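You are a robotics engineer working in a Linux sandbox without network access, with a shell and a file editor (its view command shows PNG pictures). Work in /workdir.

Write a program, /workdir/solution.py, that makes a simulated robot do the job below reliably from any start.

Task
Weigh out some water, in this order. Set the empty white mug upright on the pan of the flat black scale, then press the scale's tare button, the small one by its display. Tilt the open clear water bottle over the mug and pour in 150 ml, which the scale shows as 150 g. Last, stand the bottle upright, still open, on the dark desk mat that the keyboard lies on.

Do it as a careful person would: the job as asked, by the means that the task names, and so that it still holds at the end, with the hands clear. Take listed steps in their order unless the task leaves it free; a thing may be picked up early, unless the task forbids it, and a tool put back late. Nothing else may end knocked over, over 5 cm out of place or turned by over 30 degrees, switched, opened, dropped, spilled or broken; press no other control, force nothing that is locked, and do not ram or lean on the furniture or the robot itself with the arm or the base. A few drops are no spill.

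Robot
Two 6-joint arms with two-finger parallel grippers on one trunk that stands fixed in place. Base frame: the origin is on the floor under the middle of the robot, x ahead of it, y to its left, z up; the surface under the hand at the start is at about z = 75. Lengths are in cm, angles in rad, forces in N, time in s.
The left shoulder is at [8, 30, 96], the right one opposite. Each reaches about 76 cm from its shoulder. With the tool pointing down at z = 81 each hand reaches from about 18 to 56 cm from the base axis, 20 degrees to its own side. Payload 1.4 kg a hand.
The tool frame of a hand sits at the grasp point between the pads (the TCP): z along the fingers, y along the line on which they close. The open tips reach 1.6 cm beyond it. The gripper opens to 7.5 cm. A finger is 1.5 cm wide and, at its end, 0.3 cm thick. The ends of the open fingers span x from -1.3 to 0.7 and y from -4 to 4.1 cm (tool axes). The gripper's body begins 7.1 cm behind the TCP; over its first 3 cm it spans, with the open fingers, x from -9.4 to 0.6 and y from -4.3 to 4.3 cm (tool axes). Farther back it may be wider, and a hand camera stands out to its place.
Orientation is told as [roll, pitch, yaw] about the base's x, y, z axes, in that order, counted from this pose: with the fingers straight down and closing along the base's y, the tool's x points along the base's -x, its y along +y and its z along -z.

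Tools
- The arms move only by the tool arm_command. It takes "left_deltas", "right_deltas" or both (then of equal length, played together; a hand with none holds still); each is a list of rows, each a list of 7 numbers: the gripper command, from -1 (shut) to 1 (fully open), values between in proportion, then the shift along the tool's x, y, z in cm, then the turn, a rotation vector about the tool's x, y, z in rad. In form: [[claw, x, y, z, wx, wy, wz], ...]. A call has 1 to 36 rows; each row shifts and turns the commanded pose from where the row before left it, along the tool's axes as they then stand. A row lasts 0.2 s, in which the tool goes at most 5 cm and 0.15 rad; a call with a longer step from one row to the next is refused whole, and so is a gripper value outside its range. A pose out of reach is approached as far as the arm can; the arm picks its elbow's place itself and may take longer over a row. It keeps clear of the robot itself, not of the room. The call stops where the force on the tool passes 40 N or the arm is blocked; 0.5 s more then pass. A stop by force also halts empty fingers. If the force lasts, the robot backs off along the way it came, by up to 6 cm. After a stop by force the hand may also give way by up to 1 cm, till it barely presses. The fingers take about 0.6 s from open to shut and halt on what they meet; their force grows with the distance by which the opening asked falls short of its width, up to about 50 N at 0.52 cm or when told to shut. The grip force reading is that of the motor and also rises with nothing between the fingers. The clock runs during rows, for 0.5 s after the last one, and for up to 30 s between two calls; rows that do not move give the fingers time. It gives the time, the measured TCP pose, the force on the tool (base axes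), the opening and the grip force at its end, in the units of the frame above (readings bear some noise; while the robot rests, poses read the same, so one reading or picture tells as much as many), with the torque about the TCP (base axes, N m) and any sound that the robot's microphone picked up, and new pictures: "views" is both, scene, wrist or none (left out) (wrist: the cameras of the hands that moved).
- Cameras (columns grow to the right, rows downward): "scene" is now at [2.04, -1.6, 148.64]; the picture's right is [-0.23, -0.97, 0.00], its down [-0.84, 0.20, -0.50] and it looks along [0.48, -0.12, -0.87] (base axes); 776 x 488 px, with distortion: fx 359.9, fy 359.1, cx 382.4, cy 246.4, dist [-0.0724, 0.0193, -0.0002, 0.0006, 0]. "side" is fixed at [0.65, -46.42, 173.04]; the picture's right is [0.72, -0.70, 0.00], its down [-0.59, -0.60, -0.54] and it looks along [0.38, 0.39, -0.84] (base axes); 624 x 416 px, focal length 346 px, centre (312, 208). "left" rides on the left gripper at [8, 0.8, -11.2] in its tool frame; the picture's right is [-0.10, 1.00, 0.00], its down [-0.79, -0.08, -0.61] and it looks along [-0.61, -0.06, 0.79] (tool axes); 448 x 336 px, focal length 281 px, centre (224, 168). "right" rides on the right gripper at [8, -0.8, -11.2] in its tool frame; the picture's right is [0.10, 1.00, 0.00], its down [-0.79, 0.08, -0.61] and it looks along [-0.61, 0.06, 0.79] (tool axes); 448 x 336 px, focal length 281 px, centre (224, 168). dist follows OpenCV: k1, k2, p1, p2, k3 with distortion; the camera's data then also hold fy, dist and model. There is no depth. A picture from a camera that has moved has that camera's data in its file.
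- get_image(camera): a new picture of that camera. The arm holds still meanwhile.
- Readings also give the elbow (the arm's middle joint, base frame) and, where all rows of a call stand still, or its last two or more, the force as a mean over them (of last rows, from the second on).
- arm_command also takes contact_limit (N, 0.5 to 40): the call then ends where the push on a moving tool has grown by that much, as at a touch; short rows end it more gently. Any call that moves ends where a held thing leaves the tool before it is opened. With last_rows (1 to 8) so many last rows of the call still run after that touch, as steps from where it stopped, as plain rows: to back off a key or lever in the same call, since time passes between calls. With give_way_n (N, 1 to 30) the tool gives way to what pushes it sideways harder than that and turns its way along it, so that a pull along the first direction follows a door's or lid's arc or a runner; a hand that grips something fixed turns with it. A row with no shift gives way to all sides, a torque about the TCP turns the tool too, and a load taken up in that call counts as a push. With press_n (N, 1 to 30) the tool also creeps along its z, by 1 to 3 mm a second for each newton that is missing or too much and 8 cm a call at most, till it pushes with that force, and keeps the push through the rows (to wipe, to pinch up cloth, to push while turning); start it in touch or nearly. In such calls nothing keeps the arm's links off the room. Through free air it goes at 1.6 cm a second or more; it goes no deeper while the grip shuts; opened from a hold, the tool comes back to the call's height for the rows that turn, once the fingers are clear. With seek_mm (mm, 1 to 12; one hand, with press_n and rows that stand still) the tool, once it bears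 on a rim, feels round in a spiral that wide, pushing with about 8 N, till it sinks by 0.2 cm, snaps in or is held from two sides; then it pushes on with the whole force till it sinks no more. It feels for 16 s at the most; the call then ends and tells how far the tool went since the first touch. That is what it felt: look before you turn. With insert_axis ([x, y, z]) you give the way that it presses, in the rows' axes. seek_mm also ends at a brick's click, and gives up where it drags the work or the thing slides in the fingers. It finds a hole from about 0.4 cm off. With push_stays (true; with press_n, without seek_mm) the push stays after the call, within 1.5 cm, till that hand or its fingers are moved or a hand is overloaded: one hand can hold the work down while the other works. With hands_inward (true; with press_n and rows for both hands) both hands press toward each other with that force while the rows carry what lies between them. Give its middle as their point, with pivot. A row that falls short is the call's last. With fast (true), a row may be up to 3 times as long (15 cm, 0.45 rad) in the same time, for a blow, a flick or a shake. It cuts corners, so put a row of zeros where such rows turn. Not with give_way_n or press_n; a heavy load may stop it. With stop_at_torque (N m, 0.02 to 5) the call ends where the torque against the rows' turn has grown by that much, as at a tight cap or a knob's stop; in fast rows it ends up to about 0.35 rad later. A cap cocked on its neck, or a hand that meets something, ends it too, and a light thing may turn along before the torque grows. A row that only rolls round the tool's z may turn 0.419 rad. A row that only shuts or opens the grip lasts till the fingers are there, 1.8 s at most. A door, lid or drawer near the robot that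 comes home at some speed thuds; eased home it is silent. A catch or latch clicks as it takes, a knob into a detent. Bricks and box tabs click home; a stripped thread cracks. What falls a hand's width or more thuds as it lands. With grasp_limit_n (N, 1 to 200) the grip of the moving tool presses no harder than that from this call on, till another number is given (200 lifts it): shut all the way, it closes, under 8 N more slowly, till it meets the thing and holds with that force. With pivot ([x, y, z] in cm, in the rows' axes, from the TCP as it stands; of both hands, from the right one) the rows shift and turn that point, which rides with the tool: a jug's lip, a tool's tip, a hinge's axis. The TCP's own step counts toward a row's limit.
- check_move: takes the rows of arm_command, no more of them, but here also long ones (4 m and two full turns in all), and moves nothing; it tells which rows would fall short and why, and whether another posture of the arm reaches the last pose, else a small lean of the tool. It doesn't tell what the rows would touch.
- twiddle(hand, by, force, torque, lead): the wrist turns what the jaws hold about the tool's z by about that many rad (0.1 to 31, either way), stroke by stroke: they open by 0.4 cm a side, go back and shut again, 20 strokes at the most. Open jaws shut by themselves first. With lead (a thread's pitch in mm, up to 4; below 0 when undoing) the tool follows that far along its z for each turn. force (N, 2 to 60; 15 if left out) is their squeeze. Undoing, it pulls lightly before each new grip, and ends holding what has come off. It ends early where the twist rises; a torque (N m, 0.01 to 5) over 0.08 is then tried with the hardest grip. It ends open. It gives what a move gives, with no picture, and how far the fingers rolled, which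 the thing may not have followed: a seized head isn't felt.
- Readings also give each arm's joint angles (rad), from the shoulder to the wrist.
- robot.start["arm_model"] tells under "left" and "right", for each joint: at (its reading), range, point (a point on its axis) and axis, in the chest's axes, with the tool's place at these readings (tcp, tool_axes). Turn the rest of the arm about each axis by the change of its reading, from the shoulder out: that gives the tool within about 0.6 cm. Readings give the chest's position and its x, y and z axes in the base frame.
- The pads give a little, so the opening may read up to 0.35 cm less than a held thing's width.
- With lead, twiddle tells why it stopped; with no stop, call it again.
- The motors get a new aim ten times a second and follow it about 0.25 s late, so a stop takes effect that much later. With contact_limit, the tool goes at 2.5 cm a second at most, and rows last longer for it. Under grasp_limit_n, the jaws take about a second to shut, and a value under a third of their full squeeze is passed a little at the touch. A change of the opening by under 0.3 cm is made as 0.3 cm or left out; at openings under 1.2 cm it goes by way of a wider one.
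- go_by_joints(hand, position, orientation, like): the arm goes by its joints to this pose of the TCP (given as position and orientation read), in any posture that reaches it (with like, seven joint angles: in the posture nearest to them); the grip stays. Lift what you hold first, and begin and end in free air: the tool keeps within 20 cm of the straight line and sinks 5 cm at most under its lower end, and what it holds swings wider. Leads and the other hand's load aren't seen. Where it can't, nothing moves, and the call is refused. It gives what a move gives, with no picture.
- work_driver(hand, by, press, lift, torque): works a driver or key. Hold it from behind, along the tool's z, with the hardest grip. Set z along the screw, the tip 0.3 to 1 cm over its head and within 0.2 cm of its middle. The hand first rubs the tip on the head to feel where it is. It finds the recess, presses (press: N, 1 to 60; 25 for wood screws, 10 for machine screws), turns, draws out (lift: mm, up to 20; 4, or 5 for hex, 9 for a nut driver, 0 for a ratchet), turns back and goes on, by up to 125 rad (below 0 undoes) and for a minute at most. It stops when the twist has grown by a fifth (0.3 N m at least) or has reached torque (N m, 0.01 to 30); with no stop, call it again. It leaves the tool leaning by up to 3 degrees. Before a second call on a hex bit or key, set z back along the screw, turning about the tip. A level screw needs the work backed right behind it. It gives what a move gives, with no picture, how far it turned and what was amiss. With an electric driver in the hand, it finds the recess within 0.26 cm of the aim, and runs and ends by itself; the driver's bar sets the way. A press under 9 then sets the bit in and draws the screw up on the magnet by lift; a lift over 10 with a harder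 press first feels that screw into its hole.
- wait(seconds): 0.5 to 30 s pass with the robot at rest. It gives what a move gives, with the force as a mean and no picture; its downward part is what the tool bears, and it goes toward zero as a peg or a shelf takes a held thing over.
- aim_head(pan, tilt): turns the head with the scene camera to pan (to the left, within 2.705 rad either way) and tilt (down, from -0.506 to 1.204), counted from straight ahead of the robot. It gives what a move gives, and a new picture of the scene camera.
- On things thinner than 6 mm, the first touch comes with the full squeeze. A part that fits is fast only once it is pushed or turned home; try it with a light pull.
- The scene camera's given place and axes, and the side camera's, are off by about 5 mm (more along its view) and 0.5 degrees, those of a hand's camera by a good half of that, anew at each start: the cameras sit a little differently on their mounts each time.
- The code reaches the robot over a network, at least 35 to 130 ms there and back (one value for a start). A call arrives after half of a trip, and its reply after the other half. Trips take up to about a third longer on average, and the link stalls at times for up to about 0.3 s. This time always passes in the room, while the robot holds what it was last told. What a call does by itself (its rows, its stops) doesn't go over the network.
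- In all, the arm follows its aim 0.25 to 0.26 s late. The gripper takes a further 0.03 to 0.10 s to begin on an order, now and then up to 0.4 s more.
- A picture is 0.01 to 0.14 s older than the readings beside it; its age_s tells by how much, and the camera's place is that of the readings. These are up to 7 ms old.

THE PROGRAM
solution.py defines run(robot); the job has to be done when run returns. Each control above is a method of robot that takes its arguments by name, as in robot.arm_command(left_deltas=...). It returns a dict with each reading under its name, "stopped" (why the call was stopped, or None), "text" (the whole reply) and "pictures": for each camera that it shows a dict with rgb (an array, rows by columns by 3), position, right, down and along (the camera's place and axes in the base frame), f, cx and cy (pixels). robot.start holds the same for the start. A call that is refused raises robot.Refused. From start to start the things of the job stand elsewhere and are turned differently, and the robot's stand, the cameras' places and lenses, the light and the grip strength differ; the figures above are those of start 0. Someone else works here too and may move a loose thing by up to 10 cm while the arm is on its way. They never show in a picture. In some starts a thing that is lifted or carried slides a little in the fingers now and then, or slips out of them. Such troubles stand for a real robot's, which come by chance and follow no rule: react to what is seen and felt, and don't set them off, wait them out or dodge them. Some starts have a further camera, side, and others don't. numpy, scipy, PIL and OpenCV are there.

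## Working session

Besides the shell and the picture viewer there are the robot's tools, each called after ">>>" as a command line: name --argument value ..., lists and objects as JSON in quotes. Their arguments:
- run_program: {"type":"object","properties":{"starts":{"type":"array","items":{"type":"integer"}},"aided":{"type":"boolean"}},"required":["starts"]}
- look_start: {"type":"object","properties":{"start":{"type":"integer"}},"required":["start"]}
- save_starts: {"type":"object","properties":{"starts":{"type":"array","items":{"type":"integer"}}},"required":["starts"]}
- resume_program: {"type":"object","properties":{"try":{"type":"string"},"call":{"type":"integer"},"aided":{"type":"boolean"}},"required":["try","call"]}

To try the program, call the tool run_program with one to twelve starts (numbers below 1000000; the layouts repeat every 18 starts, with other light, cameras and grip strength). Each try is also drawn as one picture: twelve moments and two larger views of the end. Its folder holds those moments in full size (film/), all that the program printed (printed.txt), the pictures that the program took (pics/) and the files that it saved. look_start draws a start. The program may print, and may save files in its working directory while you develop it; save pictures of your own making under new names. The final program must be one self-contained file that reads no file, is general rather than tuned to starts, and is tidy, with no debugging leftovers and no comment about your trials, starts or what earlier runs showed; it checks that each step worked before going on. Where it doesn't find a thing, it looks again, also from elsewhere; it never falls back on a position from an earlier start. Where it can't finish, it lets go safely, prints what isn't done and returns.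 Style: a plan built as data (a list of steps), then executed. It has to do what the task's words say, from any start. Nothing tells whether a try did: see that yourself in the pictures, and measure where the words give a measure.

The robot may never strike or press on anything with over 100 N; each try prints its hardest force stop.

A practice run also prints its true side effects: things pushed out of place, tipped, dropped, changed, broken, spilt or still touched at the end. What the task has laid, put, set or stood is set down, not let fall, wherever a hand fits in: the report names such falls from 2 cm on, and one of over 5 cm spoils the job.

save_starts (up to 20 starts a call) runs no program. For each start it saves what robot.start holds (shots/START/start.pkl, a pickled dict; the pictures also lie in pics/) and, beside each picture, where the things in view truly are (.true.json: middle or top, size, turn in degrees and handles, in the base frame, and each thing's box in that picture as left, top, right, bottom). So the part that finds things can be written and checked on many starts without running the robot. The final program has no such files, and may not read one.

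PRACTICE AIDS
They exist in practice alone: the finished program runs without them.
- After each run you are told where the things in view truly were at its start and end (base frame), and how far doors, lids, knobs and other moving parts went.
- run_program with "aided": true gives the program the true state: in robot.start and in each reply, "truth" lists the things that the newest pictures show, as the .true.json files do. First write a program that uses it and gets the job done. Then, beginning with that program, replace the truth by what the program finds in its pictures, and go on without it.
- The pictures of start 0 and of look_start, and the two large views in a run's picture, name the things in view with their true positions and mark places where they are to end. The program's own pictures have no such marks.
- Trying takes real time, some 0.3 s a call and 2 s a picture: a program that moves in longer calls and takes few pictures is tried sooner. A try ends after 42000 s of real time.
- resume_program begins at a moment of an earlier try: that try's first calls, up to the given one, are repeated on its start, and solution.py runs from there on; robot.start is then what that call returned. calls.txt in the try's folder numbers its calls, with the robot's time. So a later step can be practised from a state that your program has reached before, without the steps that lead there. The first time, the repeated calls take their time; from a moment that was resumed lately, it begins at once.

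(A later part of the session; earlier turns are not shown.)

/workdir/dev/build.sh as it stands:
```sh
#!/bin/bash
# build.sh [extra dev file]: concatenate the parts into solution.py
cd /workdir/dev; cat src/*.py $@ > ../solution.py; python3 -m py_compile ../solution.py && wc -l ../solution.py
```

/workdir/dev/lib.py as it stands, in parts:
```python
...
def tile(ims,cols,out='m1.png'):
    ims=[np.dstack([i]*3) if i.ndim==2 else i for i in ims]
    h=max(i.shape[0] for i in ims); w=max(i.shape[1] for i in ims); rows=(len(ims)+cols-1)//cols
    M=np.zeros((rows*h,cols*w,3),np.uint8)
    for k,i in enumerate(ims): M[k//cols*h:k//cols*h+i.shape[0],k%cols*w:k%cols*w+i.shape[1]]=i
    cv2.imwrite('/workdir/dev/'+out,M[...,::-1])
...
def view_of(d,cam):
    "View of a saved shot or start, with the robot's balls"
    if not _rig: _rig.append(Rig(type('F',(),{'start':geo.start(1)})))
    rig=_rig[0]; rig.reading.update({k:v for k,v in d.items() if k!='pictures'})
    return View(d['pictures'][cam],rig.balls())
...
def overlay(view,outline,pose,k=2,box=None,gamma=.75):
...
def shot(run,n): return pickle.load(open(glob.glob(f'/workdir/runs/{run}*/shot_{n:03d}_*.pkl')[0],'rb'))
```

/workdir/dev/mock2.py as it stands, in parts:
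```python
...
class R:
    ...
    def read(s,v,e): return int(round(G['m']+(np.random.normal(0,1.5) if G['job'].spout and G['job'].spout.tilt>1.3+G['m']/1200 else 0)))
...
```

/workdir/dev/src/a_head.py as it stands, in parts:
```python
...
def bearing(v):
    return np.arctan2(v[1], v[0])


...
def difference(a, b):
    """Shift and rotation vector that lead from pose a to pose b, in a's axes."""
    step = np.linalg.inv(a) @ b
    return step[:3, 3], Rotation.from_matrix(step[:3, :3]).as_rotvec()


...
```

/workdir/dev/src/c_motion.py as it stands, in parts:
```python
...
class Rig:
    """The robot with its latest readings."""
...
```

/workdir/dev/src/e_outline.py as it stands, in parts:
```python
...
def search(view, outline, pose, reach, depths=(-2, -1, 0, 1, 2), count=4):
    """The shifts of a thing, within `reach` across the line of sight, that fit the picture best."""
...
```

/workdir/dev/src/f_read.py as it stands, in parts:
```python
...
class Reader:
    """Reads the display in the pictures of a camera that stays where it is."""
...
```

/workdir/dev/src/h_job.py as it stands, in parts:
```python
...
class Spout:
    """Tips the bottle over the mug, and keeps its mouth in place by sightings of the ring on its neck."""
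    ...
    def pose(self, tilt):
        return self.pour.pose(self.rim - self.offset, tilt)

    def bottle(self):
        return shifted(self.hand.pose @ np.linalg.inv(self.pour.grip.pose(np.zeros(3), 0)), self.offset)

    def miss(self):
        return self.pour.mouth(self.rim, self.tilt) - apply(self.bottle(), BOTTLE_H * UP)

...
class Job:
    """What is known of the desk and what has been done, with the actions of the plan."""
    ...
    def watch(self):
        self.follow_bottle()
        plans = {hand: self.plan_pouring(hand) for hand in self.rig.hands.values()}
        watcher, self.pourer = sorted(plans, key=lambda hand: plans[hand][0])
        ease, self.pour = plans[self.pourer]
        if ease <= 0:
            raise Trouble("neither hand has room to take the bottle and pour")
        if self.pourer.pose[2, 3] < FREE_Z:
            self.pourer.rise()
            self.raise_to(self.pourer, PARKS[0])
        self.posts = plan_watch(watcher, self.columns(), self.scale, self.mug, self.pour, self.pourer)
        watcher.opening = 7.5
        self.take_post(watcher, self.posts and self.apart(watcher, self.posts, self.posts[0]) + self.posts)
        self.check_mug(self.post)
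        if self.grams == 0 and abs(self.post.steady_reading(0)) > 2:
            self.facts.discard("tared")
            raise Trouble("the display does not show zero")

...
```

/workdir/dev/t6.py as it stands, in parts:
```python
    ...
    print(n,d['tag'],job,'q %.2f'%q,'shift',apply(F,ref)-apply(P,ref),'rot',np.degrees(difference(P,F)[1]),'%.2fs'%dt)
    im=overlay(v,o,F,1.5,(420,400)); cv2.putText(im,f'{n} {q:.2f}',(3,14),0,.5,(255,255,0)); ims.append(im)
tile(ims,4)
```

```bash
cd /workdir/dev; python3 - <<'E'
p='src/h_job.py'; s=open(p).read()
s=s.replace('''        watcher, self.pourer = sorted(plans, key=lambda hand: plans[hand][0])
''','''        watcher, self.pourer = sorted(plans, key=lambda h: (plans[h][0] > 0.3, -np.linalg.norm(h.arm.base - self.bottle)))
''')
open(p,'w').write(s)
E
./build.sh; (python3 mock2.py 0 1 2 3 4 5 6 7 8 > /tmp/a.txt 2>&1 &  python3 mock2.py 9 10 11 12 13 14 15 16 17 > /tmp/b.txt 2>&1; wait); cat /tmp/a.txt /tmp/b.txt | uniq | cut -c1-150 | paste - - | head -40
cat > devtools.py <<'E'

# ---- development only
import pickle, sys, time, traceback
np.set_printoptions(precision=2,suppress=True,linewidth=200)
_log=open('log.txt','w'); _n=[0]; _S={}
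def log(*a): print(*a,file=_log,flush=True)
def _stack(): return '/'.join(f.name for f in traceback.extract_stack()[:-2] if f.filename==__file__ and not f.name.startswith('_') and f.name not in('run','<listcomp>','<lambda>','call','send','follow','move','look'))
_call=Rig.call
def _logged(self,tool,**k):
    _S['rig']=self; r=_call(self,tool,**k); _n[0]+=1
    if r.get('pictures'):
        d={a:b for a,b in self.reading.items() if a not in('arm_model',)}; d['tag']=_stack(); _S['shot']=d
        pickle.dump(d,open(f"shot_{_n[0]:03d}_{'_'.join(r['pictures'])}.pkl",'wb'))
    if tool=='arm_command':
        h=self.hands['left' if 'left_deltas' in k else 'right']
        log(f"#{_n[0]} t{self.reading['time_s']:.1f} {_stack()} {h.name[0]} n{len(k[h.name+'_deltas'])}",h.pose[:3,3],'F',h.read('wrist_force'),'w',h.width,h.read('grasp_force'),r.get('stopped') or '')
    if 'reach' in r['text'] or 'sound' in r['text'] or 'heard' in r['text']:
        log('   TEXT',[l for l in r['text'].split('\n') if not any(l.startswith(p) for p in('left_','right_','chest','time','head','left joints','right joints'))])
    return r
Rig.call=_logged
def true(name):
    for t in _S['rig'].reading.get('truth',[]):
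        if t['name']==name: return t
_locate=locate
def locate(view,outline,pose,*a,**k):
    f,q=_locate(view,outline,pose,*a,**k)
    if outline is not mug_shadow and view.play!=5:
        s,r=difference(pose,f); log(f'#{_n[0]}    locate {outline.__name__} q {q:.2f} at',f[:3,3],'d',(f-pose)[:3,3],'rot',np.degrees(r).round(1))
        pickle.dump((outline.__name__,pose,f,q),open(f'fit_{_n[0]:03d}_{outline.__name__}.pkl','wb'))
    return f,q
_read=Reader.read
def _r(self,view,e):
    v=_read(self,view,e); t=true('water bottle'); log(f'#{_n[0]}    READ',v,'exp',round(e),'true tilt',t and t['tilt']); return v
Reader.read=_r
_rec=Job.recognise
def _recog(self,views):
    m=_rec(self,views); log('FOUND missing',m,'scale',None if self.scale is None else (self.scale[:3,3],round(np.degrees(bearing(self.scale[:3,0])))),'mug',self.mug,'bottle',self.bottle); return m
Job.recognise=_recog
for _f in ('find_standing','find_flat'):
    def _w(*a,_g=globals()[_f],**k):
        r=_g(*a,**k); log('   ',_g.__name__,a[1].__name__,len(a[0]),r[0] if r[0].ndim==1 else r[0][:3,3],round(r[1],2)); return r
    globals()[_f]=_w
_nudge=Spout.nudge
def _nd(self,*s):
    b=self.bottle(); log('      NUDGE t',self.hand.rig.reading['time_s'],'cmd',np.degrees(self.tilt).round(2),'meas',np.degrees(np.arccos(b[2,2])).round(2),'step',np.degrees(s).round(2),'miss',self.miss(),'off',self.offset); _nudge(self,*s)
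Spout.nudge=_nd
_run=run
def run(robot):
    try: _run(robot)
    except Exception: log(traceback.format_exc()); print("FAILED",traceback.format_exc()[-420:])
_let=Job.let_go
def _lg(self): log('TROUBLE',traceback.format_exc().strip().split('\n')[-1]); _let(self)
Job.let_go=_lg
E
./build.sh devtools.py; python3 mock2.py 1
```

```text
1765 ../solution.py
0 Done; the scale shows 152 g.	   calls 155 pics 61 t 146 cpu 4 g 152.4
1 Done; the scale shows 154 g.	   calls 155 pics 61 t 143 cpu 4 g 154.3
2 Done; the scale shows 150 g.	   calls 153 pics 60 t 141 cpu 4 g 150.3
3 Done; the scale shows 156 g.	   calls 153 pics 60 t 147 cpu 4 g 156.3
4 Done; the scale shows 147 g.	   calls 155 pics 60 t 148 cpu 4 g 147.3
5 Done; the scale shows 152 g.	   calls 155 pics 61 t 144 cpu 4 g 152.3
6 Done; the scale shows 147 g.	   calls 153 pics 60 t 146 cpu 4 g 147.4
7 Done; the scale shows 151 g.	   calls 155 pics 61 t 146 cpu 4 g 151.1
8 Done; the scale shows 153 g.	   calls 151 pics 59 t 143 cpu 4 g 152.8
9 Done; the scale shows 149 g.	   calls 151 pics 59 t 141 cpu 4 g 149.1
10 Done; the scale shows 155 g.	   calls 157 pics 60 t 161 cpu 3 g 154.9
11 Done; the scale shows 156 g.	   calls 155 pics 61 t 145 cpu 4 g 156.3
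12 Done; the scale shows 151 g.	   calls 155 pics 61 t 145 cpu 4 g 150.9
13 Done; the scale shows 155 g.	   calls 153 pics 60 t 145 cpu 4 g 155.3
14 Done; the scale shows 154 g.	   calls 153 pics 60 t 142 cpu 4 g 154.4
15 Done; the scale shows 156 g.	   calls 157 pics 62 t 147 cpu 4 g 155.7
16 Done; the scale shows 151 g.	   calls 155 pics 61 t 148 cpu 4 g 150.9
17 Done; the scale shows 149 g.	   calls 155 pics 61 t 142 cpu 4 g 149.4
1818 ../solution.py
1 Done; the scale shows 154 g.
   calls 157 pics 62 t 144 cpu 4 g 154.1
```

>>> run_program --starts '[1,4]' --aided true

```text
start 1: the program ran to its end; ended at 207 s after 217 calls; force stops 0; side effects: none; picture: runs/009_start1/film.png
truly, at the start (base frame, cm): mug middle [47.3, -23.6, 79.7], turned -47.0 degrees; parts scale pan top [44.8, -1.0, 76.8], turned -90.0 degrees; parts scale tare button middle [34.4, -6.5, 76.9], slid to -0.0 (shut 0.0, open 0.2); water bottle middle [42.4, 16.8, 85.6], turned -88.0 degrees; desk mat middle [65.9, 36.5, 75.1], turned -93.0 degrees; lid middle [35.0, 35.0, 75.6], turned -90.0 degrees; space bar middle [62.4, 45.8, 76.2], slid to -0.0 (shut 0.0, open 0.2); Alt Gr key middle [65.5, 40.8, 76.2], slid to -0.0 (shut 0.0, open 0.2); right Ctrl key middle [66.7, 39.0, 76.2], slid to -0.0 (shut 0.0, open 0.2); Alt key middle [59.4, 50.6, 76.2], slid to -0.0 (shut 0.0, open 0.2); left arrow key middle [67.3, 37.2, 76.2], slid to -0.0 (shut 0.0, open 0.2); Menu key middle [58.4, 52.2, 76.1], slid to -0.0 (shut 0.0, open 0.2); down arrow key middle [68.2, 35.6, 76.2], slid to -0.0 (shut 0.0, open 0.2); parts scale middle [43.0, -1.0, 75.9], turned -90.0 degrees; N key middle [64.9, 45.2, 76.4], slid to -0.0 (shut 0.0, open 0.2); B key middle [63.9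, 46.7, 76.4], slid to -0.0 (shut 0.0, open 0.2)
truly, at the end (base frame, cm): mug middle [45.1, -1.6, 81.5], turned -63.0 degrees; parts scale pan top [44.8, -1.0, 76.8], turned -90.0 degrees; parts scale tare button middle [34.4, -6.5, 76.9], slid to -0.0 (shut 0.0, open 0.2); water bottle middle [58.0, 27.8, 85.9], turned -92.0 degrees; desk mat middle [65.9, 36.5, 75.1], turned -93.0 degrees
truly, parts that move: parts scale tare button slides from 0 (shut) to 2 (open) mm: -0 at the start, -0 to 0.7 on the way, -0 at the end; space bar slides from 0 (shut) to 2 (open) mm: -0 at the start, -0 to -0 on the way, -0 at the end; Alt Gr key slides from 0 (shut) to 2 (open) mm: -0 at the start, -0 to -0 on the way, -0 at the end; right Ctrl key slides from 0 (shut) to 2 (open) mm: -0 at the start, -0 to -0 on the way, -0 at the end; Alt key slides from 0 (shut) to 2 (open) mm: -0 at the start, -0 to -0 on the way, -0 at the end; left arrow key slides from 0 (shut) to 2 (open) mm: -0 at the start, -0 to -0 on the way, -0 at the end; Menu key slides from 0 (shut) to 2 (open) mm: -0 at the start, -0 to -0 on the way, -0 at the end; down arrow key slides from 0 (shut) to 2 (open) mm: -0 at the start, -0 to -0 on the way, -0 at the end
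Done; the scale shows 157 g.

start 4: the program ran to its end; ended at 734 s after 559 calls; force stops 0; side effects: none; picture: runs/009_start4/film.png
truly, at the start (base frame, cm): mug middle [42.8, -24.7, 79.7], turned 158.0 degrees; parts scale pan top [49.8, -6.0, 76.8], turned -90.0 degrees; parts scale tare button middle [39.4, -11.5, 76.9], slid to -0.0 (shut 0.0, open 0.2); water bottle middle [49.4, 15.1, 85.6], turned -69.0 degrees; desk mat middle [70.9, 31.5, 75.1], turned -93.0 degrees; lid middle [40.0, 30.0, 75.6], turned -90.0 degrees; parts scale middle [48.0, -6.0, 75.9], turned -90.0 degrees; Alt key middle [64.4, 45.6, 76.2], slid to -0.0 (shut 0.0, open 0.2); Menu key middle [63.4, 47.2, 76.1], slid to -0.0 (shut 0.0, open 0.2); FN key middle [62.4, 48.8, 76.1], slid to -0.0 (shut 0.0, open 0.2); space bar middle [67.4, 40.8, 76.2], slid to -0.0 (shut 0.0, open 0.2); left Ctrl key middle [61.3, 50.6, 76.1], slid to -0.0 (shut 0.0, open 0.2); X key middle [65.9, 46.5, 76.4], slid to -0.0 (shut 0.0, open 0.2); Z key middle [64.9, 48.1, 76.4], slid to -0.0 (shut 0.0, open 0.2); C key middle [66.9, 44.9, 76.4], slid to -0.0 (shut 0.0, open 0.2); V key middle [67.9, 43.3, 76.4], slid to -0.0 (shut 0.0, open 0.2)
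truly, at the end (base frame, cm): mug middle [48.8, -4.3, 81.5], turned 132.0 degrees; parts scale pan top [49.8, -6.0, 76.8], turned -90.0 degrees; parts scale tare button middle [39.4, -11.5, 76.9], slid to -0.0 (shut 0.0, open 0.2); water bottle middle [73.4, 19.5, 85.9], turned -53.0 degrees; desk mat middle [70.9, 31.6, 75.1], turned -93.0 degrees
truly, parts that move: parts scale tare button slides from 0 (shut) to 2 (open) mm: -0 at the start, -0 to 2 on the way, -0 at the end; Alt key slides from 0 (shut) to 2 (open) mm: -0 at the start, -0 to -0 on the way, -0 at the end; Menu key slides from 0 (shut) to 2 (open) mm: -0 at the start, -0 to -0 on the way, -0 at the end; FN key slides from 0 (shut) to 2 (open) mm: -0 at the start, -0 to -0 on the way, -0 at the end; space bar slides from 0 (shut) to 2 (open) mm: -0 at the start, -0 to -0 on the way, -0 at the end; left Ctrl key slides from 0 (shut) to 2 (open) mm: -0 at the start, -0 to -0 on the way, -0 at the end; X key slides from 0 (shut) to 2 (open) mm: -0 at the start, -0 to -0 on the way, -0 at the end; Z key slides from 0 (shut) to 2 (open) mm: -0 at the start, -0 to -0 on the way, -0 at the end
Could not press the tare button: the display does not go to zero.
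Could not press the tare button: the display does not go to zero.
Could not press the tare button: the display does not go to zero.
  return _methods._mean(a, axis=axis, dtype=dtype,
  ret = ret.dtype.type(ret / rcount)
Could not stand the bottle on the mat: the bottle does not stand where it was set.
Done; the scale shows 152 g.
```

```bash
cd /workdir/runs/009_start1; cut -c1-190 log.txt | grep -v "^      NUDGE\|READ" | head -150
```

```text
#1 t2.2 survey/viewpoints/park/rise l n8 [40.24 30.14 99.88] F [-3.9  0.2 -4.3] w 7.51 0.0 
#2 t4.4 survey/viewpoints/park/rise r n8 [ 40.02 -29.99  99.79] F [ 0.1 -0.2 -3.3] w 7.51 0.0 
#3 t7.8 survey/viewpoints/park/raise_to/travel l n14 [ 19.56  47.87 117.08] F [ 1.8 -0.1 -0.3] w 7.51 0.1 
#4 t11.2 survey/viewpoints/park/raise_to/travel r n14 [ 20.03 -47.93 117.28] F [ 1.7  1.4 -1.6] w 7.51 0.0 
    find_flat display_score 2 [34.3  0.  76.8] 1.12
    find_flat mat_score 2 [66.08 37.68 75.3 ] 1.27
    find_flat mat_score 2 [66.08 37.68 75.3 ] 1.31
    find_standing bottle_score 2 [42.05 17.75 75.  ] 1.93
    find_standing mug_score 2 [ 45.9 -21.8  75. ] 1.59
FOUND missing [] scale (array([44.04, -0.09, 76.8 ]), -1) mug Mug(foot=array([ 45.9, -21.8,  75. ]), handle=np.float64(5.445427266222308)) bottle [42.05 17.75 75.  ]
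#7 t19.4 pick_mug/travel r n20 [ 43.53 -18.92  90.6 ] F [-2.5 -1.5  0.3] w 4.22 0.0 
#8    locate mug_outline q 0.71 at [ 44.82 -22.17  75.66] d [-1.08 -0.37  0.66] rot [ 1.3 -0.6 -0.1]
#9 t20.6 pick_mug/line r n2 [ 42.26 -19.4   89.72] F [6.  2.6 0.4] w 4.22 0.1 
#10 t21.4 pick_mug/line/settle r n1 [ 42.31 -19.46  90.1 ] F [-0.2  0.9 -1.5] w 4.22 0.1 
#11    locate mug_outline q 0.69 at [ 44.91 -22.43  75.67] d [ 0.19 -0.04  0.67] rot [ 1.4 -0.7  0.2]
#12 t22.9 pick_mug/close_in/line r n4 [ 42.49 -19.83  88.22] F [-1.   0.9  1. ] w 4.22 0.0 
#13 t23.7 pick_mug/close_in/line/settle r n1 [ 42.44 -19.83  87.87] F [ 1.  -0.2  1.9] w 4.22 0.0 
#14 t24.5 pick_mug/close_in/line/settle r n1 [ 42.28 -19.84  87.26] F [-2.5 -1.1  0.9] w 4.22 0.0 
#15 t25.3 pick_mug/close_in/line/settle r n1 [ 42.12 -19.91  87.26] F [-3.1 -1.4 -0.8] w 4.22 0.0 
#16    locate mug_outline q 0.62 at [ 44.88 -22.44  75.58] d [-0.03 -0.01 -0.1 ] rot [ 1.8 -0.2  0.2]
#17 t27.1 pick_mug/line r n5 [ 42.56 -19.75  84.29] F [-1.8  0.5  1.5] w 4.22 0.0 
#18 t27.9 pick_mug/line/settle r n1 [ 42.62 -19.8   84.04] F [2.1 0.2 2.4] w 4.22 0.0 
#19 t29.0 pick_mug/take/grip r n2 [ 42.78 -19.9   83.98] F [0.  0.2 1.8] w 0.55 59.6 
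#20 t31.0 pick_mug/take/line r n7 [ 41.24 -20.12  86.28] F [-2.1 -0.8 -6.1] w 0.55 60.1 
#21 t32.4 pick_mug/take/line/settle r n4 [ 42.35 -19.75  88.4 ] F [-2.1 -1.4 -4.6] w 0.55 60.1 
#22 t36.6 set_mug/carry_over/carry r n18 [42.36  2.63 88.88] F [-4.9 -5.3 -5.6] w 0.55 60.1 
#23 t37.6 set_mug/carry_over/carry/settle r n2 [41.96  2.97 88.46] F [-3.6 -4.8 -2.3] w 0.55 60.1 
#24    locate scale_outline q 0.00 at [45.17  0.8  78.4 ] d [1.13 0.89 1.6 ] rot [-1.5 -1.2  5.5]
    find_flat display_score 2 [34.7  -1.33 76.8 ] 0.54
#27 t40.5 set_mug/lower r n8 [41.91  2.9  86.07] F [ 0.   0.  -0.2] w 0.55 60.0 stopped in row 8 (right hand): the force on the tool changed by as much as was asked; the commanded pose now l
#28 t41.7 set_mug/release/grip r n2 [41.93  2.88 86.07] F [-0.7 -0.9 -0.7] w 4.18 0.1 
#29 t44.1 set_mug/release/line r n9 [41.86  2.81 92.21] F [-1.1 -2.  -3.8] w 4.18 0.1 
#30    locate mug_outline q 0.78 at [43.26 -0.1  77.76] d [-0.79 -0.01  0.96] rot [ 1.6 -1.3 -0.2]
#31 t47.2 tare/travel r n11 [33.02 -4.68 84.36] F [-0.6  0.4  0.9] w 0.0 42.0 
#32 t48.2 tare/travel/settle r n2 [32.67 -5.18 83.51] F [-0.9 -0.4  1. ] w 0.0 42.2 
#33    locate panel_outline q 0.90 at [44.96 -1.59 76.98] d [ 0.92 -1.51  0.18] rot [-0.1  0.6 -3.2]
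#34 t49.8 tare/close_in/line r n4 [33.58 -5.87 80.85] F [1.2 1.1 1.3] w 0.0 41.7 
#35    locate panel_outline q 0.80 at [45.   -1.66 76.97] d [ 0.04 -0.06 -0.02] rot [-0.4  0.7 -0.6]
#36 t50.9 tare/line r n2 [33.35 -6.04 80.13] F [-3.9 -3.5  1.3] w 0.0 41.9 
#37 t52.6 tare r n5 [33.52 -5.84 78.53] F [-1.4 -0.7  5.2] w 0.0 41.9 
#38 t54.4 tare/line r n6 [33.13 -6.32 82.37] F [-0.1  0.3 -2.4] w 0.0 41.6 
#39 t55.6 tare/line/settle r n3 [33.52 -5.83 83.91] F [ 2.   1.9 -1.8] w 0.0 41.9 
#41    locate panel_outline q 0.96 at [44.99 -1.45 76.97] d [-0.01  0.21  0.17] rot [-0.3  0.9  0.6]
    find_standing bottle_score 2 [42.05 17.75 75.  ] 1.93
#44 t63.9 watch/take_post/travel r n12 [29.44 -3.99 94.51] F [ 2.4  3.3 -0.7] w 7.47 0.1 
#45    locate panel_outline q 0.98 at [44.15 -1.15 76.67] d [-0.85  0.5  -0.13] rot [0.8 1.9 1.5]
#45    locate mug_outline q 0.56 at [43.2  -0.04 77.22] d [-0.84  0.05  0.42] rot [ 2.4  1.6 -0.1]
#50 t72.3 pick_bottle/travel l n21 [37.2  28.7  85.57] F [0.3 0.4 1.7] w 7.51 0.1 
#51    locate bottle_outline q 0.71 at [43.39 16.36 75.61] d [ 1.34 -1.39  0.61] rot [ 2.6 -2.1  0. ]
#52 t73.9 pick_bottle/close_in/line l n4 [37.88 26.13 86.19] F [ 2.5  2.6 -2. ] w 7.51 0.0 
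#53 t74.7 pick_bottle/close_in/line/settle l n1 [37.88 26.33 86.28] F [ 0.6  1.2 -1.8] w 7.51 0.1 
#54 t75.4 pick_bottle/close_in/line/settle l n1 [37.95 26.39 86.37] F [ 2.4  0.9 -1.5] w 7.51 0.0 
#55    locate bottle_outline q 0.71 at [43.55 16.56 75.52] d [ 0.15  0.19 -0.09] rot [ 2.7 -2.4  0. ]
#56 t77.3 pick_bottle/close_in/line l n5 [40.18 23.35 86.07] F [ 1.6  3.1 -0.2] w 7.51 0.1 
#57 t78.1 pick_bottle/close_in/line/settle l n1 [40.02 23.24 85.6 ] F [0.1 0.8 1.9] w 7.51 0.1 
#58    locate bottle_outline q 0.72 at [43.54 16.58 75.41] d [-0.01  0.02 -0.12] rot [ 2.8 -2.8 -0. ]
#59 t79.8 pick_bottle/close_in/line l n5 [41.35 19.6  84.88] F [-0.8  1.3  2.9] w 7.51 0.2 
#60    locate bottle_outline q 0.87 at [43.61 16.63 75.35] d [ 0.07  0.05 -0.06] rot [ 2.6 -2.3 -0. ]
#61 t82.0 pick_bottle/line l n7 [43.13 16.03 83.66] F [-2.3  0.9  1.3] w 7.51 0.0 
#62 t82.8 pick_bottle/line/settle l n1 [43.24 15.97 83.7 ] F [ 0.  -0.4 -1.7] w 7.51 0.0 
#63 t83.6 pick_bottle/line/settle l n1 [43.38 16.   83.9 ] F [-1.8 -1.2 -1.2] w 7.51 0.0 
#64 t85.4 pick_bottle/take/grip l n2 [43.38 15.99 83.91] F [0.8 0.8 0.9] w 5.66 20.1 
#65 t87.2 pick_bottle/take/line l n6 [42.06 16.43 85.33] F [-0.3  0.4 -6.4] w 5.48 20.9 
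#66 t88.6 pick_bottle/take/line/settle l n4 [43.27 15.98 87.04] F [ 5.   2.1 -6.9] w 5.48 20.5 
#67 t91.0 pour_water/carry l n9 [50.9  10.88 88.96] F [-5.3  0.5 -2.9] w 5.48 20.6 
#68 t92.0 pour_water/carry/settle l n2 [50.76 10.76 87.63] F [-1.4  0.3 -2.1] w 5.48 20.8 
#69    locate panel_outline q 0.97 at [44.1  -1.18 76.72] d [-0.9   0.48 -0.08] rot [0.5 1.9 1.3]
#69    locate mug_outline q 0.56 at [43.2  -0.04 77.22] d [-0.84  0.05  0.42] rot [ 2.3  1.5 -0. ]
#70 t96.5 pour_water/swing l n16 [48.82  9.36 86.92] F [ 2.5 -0.6 -5.5] w 5.48 21.5 
#71 t97.5 pour_water/swing/settle l n2 [48.97  9.36 87.31] F [-1.1  0.  -6.3] w 5.48 21.2 
#72 t98.5 pour_water/swing/settle l n2 [49.69  9.04 88.21] F [-0.9  0.2 -6.2] w 5.48 20.8 
#73    locate ring_outline q 0.51 at [52.84 15.26 82.76] d [ 0.56  0.77 -0.2 ] rot [-1.2  0.1 -0. ]
#74 t104.8 pour_water/take_post/travel r n28 [32.77 -5.94 92.27] F [-1.6 -2.9 -1.3] w 7.47 0.0 
#75    locate panel_outline q 1.00 at [44.15 -1.8  76.63] d [-0.85 -0.14 -0.17] rot [1.6 0.8 2.5]
#75    locate mug_outline q 0.91 at [43.52 -1.11 76.83] d [-0.52 -1.02  0.03] rot [2.7 1.8 0.2]
#76    locate ring_outline q 0.69 at [53.24 15.28 82.23] d [ 0.55  1.39 -0.58] rot [-1.4  0.3  0.1]
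#77 t106.6 pour_water/swing l n2 [49.49  8.65 88.26] F [ 0.   1.1 -5.4] w 5.48 21.4 
#78 t107.4 pour_water/swing/settle l n1 [49.48  8.52 88.28] F [-4.6  3.6 -4.4] w 5.48 21.4 
#79 t108.2 pour_water/swing/settle l n1 [49.62  8.54 88.2 ] F [-5.7  3.2 -3.1] w 5.48 21.0 
#84    locate ring_outline q 0.75 at [52.94 15.17 82.08] d [ 0.4   1.72 -0.56] rot [-2.   0.6  0.2]
#85 t112.0 pour_water/nudge l n1 [50.19  8.52 88.09] F [-0.2  0.4 -1.5] w 5.48 20.7 
#86    locate ring_outline q 0.81 at [53.84 15.42 82.11] d [ 0.68  1.86 -0.57] rot [-1.8  0.5  0.2]
#87 t112.9 pour_water/nudge l n1 [50.1   8.71 87.18] F [ 3.5  0.1 -2.2] w 5.48 21.2 
#88    locate ring_outline q 0.58 at [53.72 15.19 81.61] d [ 0.58  1.25 -0.41] rot [-0.9  0.1  0.3]
#89 t113.8 pour_water/nudge l n1 [50.1   8.84 86.37] F [-1.6  1.4 -2.5] w 5.48 21.1 
#90    locate ring_outline q 0.46 at [54.05 15.69 81.03] d [ 0.82  1.47 -0.43] rot [-0.6  0.1  0.1]
#91 t114.7 pour_water/nudge l n1 [50.32  8.93 85.78] F [-2.4  2.9 -1.2] w 5.48 21.3 
#92    locate ring_outline q 0.33 at [53.58 14.8  81.65] d [0.08 0.27 0.49] rot [-0.1  0.2  0.1]
#93 t115.6 pour_water/nudge l n1 [50.13  9.   85.7 ] F [ 4.4 -1.8 -4.2] w 5.48 21.4 
#94    locate ring_outline q 0.25 at [53.57 14.99 81.81] d [0.17 0.24 0.46] rot [-0.1  0.1  0. ]
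#95 t116.5 pour_water/nudge l n1 [50.24  9.11 85.77] F [-3.6  3.1 -2.8] w 5.48 21.2 
#96    locate ring_outline q 0.52 at [54.02 15.85 81.52] d [ 0.44  0.86 -0.15] rot [-0.3 -0.   0. ]
#97 t117.4 pour_water/nudge l n1 [50.27  9.17 85.93] F [ 3.6 -1.2 -4.4] w 5.48 21.3 
#98    locate ring_outline q 0.44 at [53.63 15.25 82.64] d [-0.07 -0.03  0.4 ] rot [-0.1  0.2 -0.1]
#99 t118.2 pour_water/nudge l n1 [50.37  9.35 86.08] F [-0.1  0.7 -5.8] w 5.48 21.1 
#100    locate ring_outline q 0.51 at [53.92 15.71 82.99] d [0.06 0.14 0.36] rot [-0.1  0.1 -0.1]
#101 t119.2 pour_water/nudge l n1 [50.4   9.46 86.23] F [-0.9  1.  -2.9] w 5.48 21.6 
#102    locate ring_outline q 0.60 at [54.01 15.74 83.37] d [-0.01 -0.12  0.11] rot [-0.  -0.2  0.2]
#103 t120.0 pour_water/nudge l n1 [50.46  9.56 86.38] F [ 0.3  0.9 -2.9] w 5.48 21.0 
#104    locate ring_outline q 0.78 at [54.15 16.02 83.72] d [-0.04 -0.03 -0.  ] rot [-0.1 -0.   0. ]
#105 t121.0 pour_water/nudge l n1 [50.54  9.8  86.58] F [-0.8  1.  -1.3] w 5.48 21.9 
#106    locate ring_outline q 0.66 at [54.32 16.46 84.23] d [ 0.03  0.04 -0.01] rot [-0.1 -0.1  0.1]
#107 t121.8 pour_water/nudge l n1 [50.71  9.83 86.84] F [ 0.   0.7 -1.2] w 5.48 21.1 
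#108    locate ring_outline q 0.71 at [54.78 16.8  84.48] d [ 0.24  0.29 -0.29] rot [-0.1 -0.1  0.1]
#109 t122.7 pour_water/nudge l n1 [50.74  9.87 86.95] F [-1.4  0.9 -2.4] w 5.48 21.3 
#110    locate ring_outline q 0.70 at [54.86 16.95 84.8 ] d [ 0.25  0.34 -0.33] rot [-0.2 -0.2  0.2]
#111 t123.6 pour_water/nudge l n1 [50.79  9.89 86.96] F [-0.2  0.8 -1. ] w 5.48 21.3 
#112    locate ring_outline q 0.58 at [55.01 17.08 85.06] d [ 0.32  0.39 -0.34] rot [-0.  -0.2  0.1]
#113 t124.7 pour_water/nudge l n1 [50.83 10.03 87.06] F [-0.5  0.5 -2.3] w 5.48 21.3 
#114    locate ring_outline q 0.53 at [55.21 17.47 85.38] d [ 0.47  0.59 -0.35] rot [ 0.1 -0.2 -0. ]
#115 t125.5 pour_water/nudge l n1 [50.89 10.08 87.27] F [ 0.2  1.1 -2.4] w 5.48 21.9 
#116    locate ring_outline q 0.50 at [55.58 18.12 85.81] d [ 0.78  1.11 -0.43] rot [ 0.2  0.  -0.1]
#117 t126.4 pour_water/nudge l n1 [50.93 10.15 87.5 ] F [ 1.6  0.8 -2.1] w 5.48 21.2 
#118    locate ring_outline q 0.45 at [55.7  18.34 86.17] d [ 0.83  1.19 -0.6 ] rot [ 0.1 -0.  -0.1]
#119 t127.3 pour_water/nudge l n1 [51.02 10.17 87.85] F [ 1.3  0.7 -1.9] w 5.48 21.1 
#120    locate ring_outline q 0.45 at [55.96 18.74 86.84] d [ 0.96  1.51 -0.62] rot [0.1 0.2 0.1]
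#121 t128.2 pour_water/nudge l n1 [51.09 10.27 88.01] F [-3.   2.2  0.4] w 5.48 21.7 
#122    locate ring_outline q 0.47 at [55.94 18.7  87.2 ] d [ 0.91  1.29 -0.62] rot [0.  0.1 0. ]
#123 t129.1 pour_water/nudge l n1 [51.05 10.19 88.06] F [-0.3  1.6 -1.6] w 5.48 21.7 
#124    locate ring_outline q 0.45 at [55.97 18.7  87.28] d [ 0.94  1.34 -0.63] rot [0.1 0.2 0.1]
#125 t130.0 pour_water/nudge l n1 [51.02 10.21 88.14] F [ 1.2  1.1 -3.1] w 5.48 20.9 
#126    locate ring_outline q 0.47 at [56.05 18.85 87.43] d [ 1.06  1.46 -0.67] rot [0.2 0.  0. ]
#127 t130.9 pour_water/nudge l n1 [51.16 10.17 88.35] F [-1.1  2.7 -2.7] w 5.48 21.1 
#128    locate ring_outline q 0.52 at [55.99 18.56 87.86] d [ 0.85  1.17 -0.56] rot [0.1 0.1 0. ]
#129 t131.8 pour_water/nudge l n1 [51.14 10.28 88.45] F [-0.5  0.1 -0.8] w 5.48 21.3 
#130    locate ring_outline q 0.44 at [55.97 18.71 88.1 ] d [ 0.89  1.15 -0.5 ] rot [ 0.2 -0.1 -0.1]
#131 t132.7 pour_water/nudge l n1 [51.15 10.28 88.46] F [ 0.4 -0.7 -3.2] w 5.48 21.5 
#132    locate ring_outline q 0.53 at [56.14 18.85 88.04] d [ 1.04  1.29 -0.59] rot [0.3 0.1 0. ]
#133 t133.6 pour_water/nudge l n1 [51.19 10.27 88.6 ] F [ 2.6 -2.  -1.7] w 5.48 21.4 
#134    locate ring_outline q 0.45 at [56.04 18.68 88.36] d [ 0.85  1.12 -0.5 ] rot [0.3 0.1 0. ]
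#135 t134.5 pour_water/nudge l n1 [51.14 10.32 88.65] F [-4.   2.3 -0.5] w 5.48 20.3 
#136    locate ring_outline q 0.42 at [55.79 18.64 88.56] d [ 0.71  0.97 -0.44] rot [ 0.1 -0.   0. ]
#137 t135.4 pour_water/nudge l n1 [51.26 10.27 88.83] F [-3.8  2.  -1.6] w 5.48 21.2 
#138    locate ring_outline q 0.46 at [56.18 18.74 88.74] d [ 0.95  1.12 -0.54] rot [ 0.2 -0.1  0. ]
#139 t136.3 pour_water/nudge l n1 [51.23 10.21 88.82] F [ 0.2  1.5 -2.1] w 5.48 20.7 
#140    locate ring_outline q 0.45 at [56.07 18.6  88.76] d [ 0.84  1.03 -0.55] rot [ 0.1 -0.1  0. ]
#141 t137.2 pour_water/nudge l n1 [51.29 10.07 89.05] F [ 0.1  0.6 -1.7] w 5.48 20.8 
#142    locate ring_outline q 0.42 at [55.94 18.19 89.25] d [ 0.63  0.74 -0.41] rot [ 0.1 -0.2  0.1]
#143 t138.1 pour_water/nudge l n1 [51.27 10.08 89.02] F [ 1.6 -1.  -1.4] w 5.48 21.1 
#144    locate ring_outline q 0.45 at [56.21 18.48 89.08] d [ 0.91  1.02 -0.53] rot [ 0.3 -0.3 -0. ]
#145 t139.0 pour_water/nudge l n1 [51.17 10.06 88.96] F [ 1.  -0.2 -0.7] w 5.48 20.9 
#146    locate ring_outline q 0.46 at [56.08 18.46 89.07] d [ 0.88  1.02 -0.5 ] rot [ 0.3 -0.1 -0. ]
#147 t139.9 pour_water/nudge l n1 [51.17 10.06 88.94] F [ 1.  -0.2 -1.1] w 5.48 20.8 
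#148    locate ring_outline q 0.44 at [56.09 18.63 88.97] d [ 0.91  1.14 -0.55] rot [ 0.3 -0.1  0. ]
#149 t140.8 pour_water/nudge l n1 [51.17 10.06 88.94] F [ 0.5  0.2 -1. ] w 5.48 21.3 
#151 t141.8 pour_water/nudge l n2 [51.13  9.8  87.34] F [ 0.8 -0.7 -2.5] w 5.48 21.4 
#156    locate ring_outline q 0.53 at [56.02 18.08 85.77] d [ 0.85  0.96 -0.75] rot [ 0.1 -0.1 -0.1]
#157 t145.7 pour_water/nudge l n1 [50.98  9.76 87.24] F [ 4.5 -3.4 -3.7] w 5.48 21.3 
#158    locate ring_outline q 0.51 at [55.91 18.09 85.69] d [ 0.87  1.07 -0.63] rot [ 0.2 -0.  -0.2]
#159 t146.8 pour_water/nudge l n1 [50.87  9.97 87.16] F [ 1.9 -1.8 -4.6] w 5.48 20.7 
```

View /workdir/runs/009_start1/film.png

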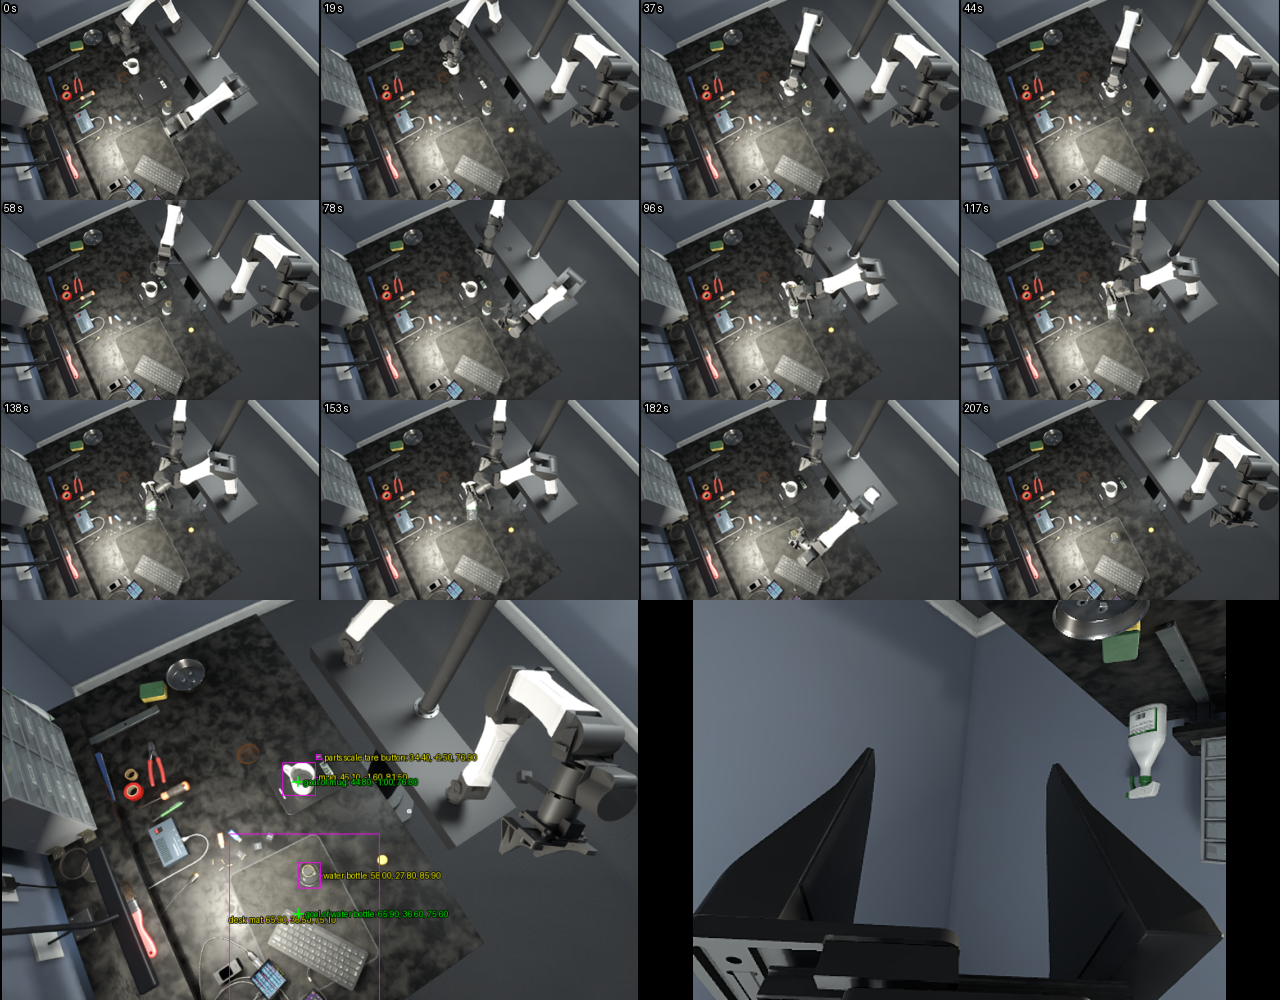

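```bash
cd /workdir/dev; cat > pourlog.py <<'E'
import sys,re,glob
for run in sys.argv[1:]:
    L=open(glob.glob(f'/workdir/runs/{run}*/log.txt')[0]).read().split('\n'); last=''; out=[]
    for l in L:
        m=re.search(r'READ (\S+) exp \S+ true tilt (\S+)',l)
        if m: 
            if last: out.append(f'[{last}]')
            last=m[1]+('' if m[2]=='None' else '/'+m[2])
        m=re.search(r'NUDGE t (\S+) cmd (\S+) meas (\S+) step (\[.*?\])',l)
        if m:
            if float(m[2])>64: out.append(f'{float(m[1]):.1f}:c{float(m[2]):.1f} m{float(m[3]):.1f} g{last} |')
            last=''
    print(run,' '.join(out),last)
E
python3 pourlog.py 009_start1 009_start4
cat > fits.py <<'E'
from lib import *
import re
# fits.py RUN NAMEREGEX cols k [numbers...]
run,pat,cols,k=sys.argv[1],sys.argv[2],int(sys.argv[3]),float(sys.argv[4]); want=list(map(int,sys.argv[5:])); ims=[]
for f in sorted(glob.glob(f'/workdir/runs/{run}*/fit_*.pkl')):
    n=int(f.split('fit_')[1].split('_')[0]); name,pose,found,q=pickle.load(open(f,'rb'))
    if not re.search(pat,name) or (want and n not in want): continue
    d=shot(run,n); v=view_of(d,list(d['pictures'])[0])
    im=overlay(v,globals()[name],found,k,(300,260) if k>1 else None).copy()
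    cv2.putText(im,f'{n} {q:.2f}',(4,16),0,.55,(255,255,0),2); ims.append(im)
tile(ims,cols); print(len(ims))
E
python3 fits.py 009_start1 ring 4 2.5 73 76 86 90 94 100 104 112 118 126 138 148
```

```text
009_start1 [0/0] [0/0] [0/0] [0/0] [0/3] [0/45] [0/45] [0/45] 119.2:c66.0 m65.0 g0/61 | 120.0:c68.0 m66.9 g0/63 | 121.0:c70.0 m69.1 g0/65 | 121.8:c72.0 m70.9 g0/67 | 122.7:c74.0 m72.8 g0/69 | 123.6:c76.0 m74.8 g0/71 | 124.7:c78.0 m76.6 g0/73 | 125.5:c80.0 m78.8 g0/75 | 126.4:c82.0 m80.7 g0/77 | 127.3:c84.0 m82.9 g3/79 | 128.2:c85.2 m84.2 g13/80 | 129.1:c85.8 m84.4 g25/81 | 130.0:c86.2 m85.2 g35/81 | 130.9:c86.7 m85.8 g45/82 | 131.8:c87.2 m86.4 g57/83 | 132.7:c87.6 m86.5 g67/83 | 133.6:c88.1 m87.2 g75/83 | 134.5:c88.7 m87.8 g85/84 | 135.4:c89.2 m88.4 g95/85 | 136.3:c89.7 m88.6 g106/85 | 137.2:c90.0 m89.4 g115/86 | 138.1:c90.2 m89.3 g127/86 | 139.0:c89.8 m89.5 g133/86 | 139.9:c89.6 m89.2 g139/86 | 140.8:c89.5 m89.2 g144/86 | [143/76] [143/76] 144.7:c79.5 m80.0 g143/76 | 145.7:c80.1 m80.1 g143/76 | 146.8:c80.7 m80.2 g143/77 | 147.7:c81.3 m80.8 g143/77 | 148.6:c82.0 m81.2 g143/77 | 149.7:c82.6 m82.3 g143/79 | 150.6:c83.2 m82.7 g143/79 | 151.5:c83.8 m83.0 g143/79 | 152.4:c84.4 m83.9 g143/80 | 153.3:c85.0 m84.3 g143/81 | 154.2:c85.7 m84.9 g143/81 | 155.1:c86.3 m86.0 g143/82 | 156.0:c86.9 m86.4 g143/83 | 156.9:c87.5 m86.9 g143/83 | 157.8:c88.1 m87.7 g143/84 | 158.7:c88.7 m88.1 g143/84 | 159.6:c89.3 m88.7 g143/85 | 160.5:c90.0 m89.3 g145/86 | 161.4:c90.4 m89.8 g147/86 | 162.3:c90.7 m90.4 g152/87 | [157/77] [157/77] [157/4] 157/4
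009_start4 [None/0] [None/0] [None/0] [None/0] [None/0] [None/0] [None/0] [None/0] [None/0] [None/0] [None/0] [None/0] [None/0] [0/0] [0/0] [0/0] [0/0] [0/2] [0/46] [0/46] [0/46] 545.2:c66.0 m64.8 g0/63 | 546.1:c68.0 m66.4 g0/64 | 547.0:c70.0 m68.7 g0/67 | 547.8:c72.0 m70.4 g0/68 | 548.7:c74.0 m72.3 g0/70 | 549.6:c76.0 m74.2 g0/72 | 550.4:c78.0 m76.4 g0/74 | 551.3:c80.0 m78.4 g0/76 | 552.2:c82.0 m79.8 g0/78 | 553.1:c84.0 m82.0 g5/80 | 553.9:c85.0 m83.2 g20/81 | 554.8:c85.3 m83.3 g33/81 | 555.7:c85.6 m84.0 g41/82 | 556.6:c86.1 m83.9 g50/82 | 557.5:c86.6 m85.0 g59/83 | 558.3:c87.2 m85.5 g69/84 | 559.2:c87.6 m85.7 g80/84 | 560.1:c88.0 m86.5 g88/85 | 561.0:c88.6 m87.0 g101/85 | 561.8:c89.0 m87.6 g112/86 | 562.7:c89.0 m87.5 g122/86 | 563.6:c88.9 m87.7 g129/86 | 564.4:c88.7 m87.5 g135/86 | 565.3:c88.5 m87.6 g140/86 | 566.2:c88.4 m87.6 g142/86 | 567.0:c88.5 m87.6 g145/86 | 567.9:c88.7 m87.6 g148/86 | [146/77] [146/77] 571.8:c78.7 m78.6 g146/77 | 572.7:c79.2 m78.5 g146/76 | 573.6:c79.8 m78.8 g146/77 | 574.5:c80.4 m79.0 g146/77 | 575.4:c80.9 m79.7 g146/78 | 576.3:c81.5 m80.4 g146/78 | 577.2:c82.1 m80.8 g146/79 | 578.1:c82.6 m81.4 g146/79 | 579.0:c83.2 m81.8 g146/80 | 579.9:c83.8 m82.2 g146/80 | 580.8:c84.3 m82.5 g146/81 | 581.6:c84.9 m83.2 g146/81 | 582.5:c85.5 m83.6 g146/82 | 583.4:c86.0 m84.1 g146/82 | 584.4:c86.6 m84.8 g146/83 | 585.3:c87.2 m85.2 g146/83 | 586.1:c87.7 m86.0 g146/84 | 587.0:c88.3 m86.4 g146/84 | 587.9:c88.9 m87.3 g146/85 | 588.8:c89.4 m87.6 g148/86 | 589.7:c89.8 m88.3 g150/86 | [152/77] [152/77] [152/2] 152/2
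12
```

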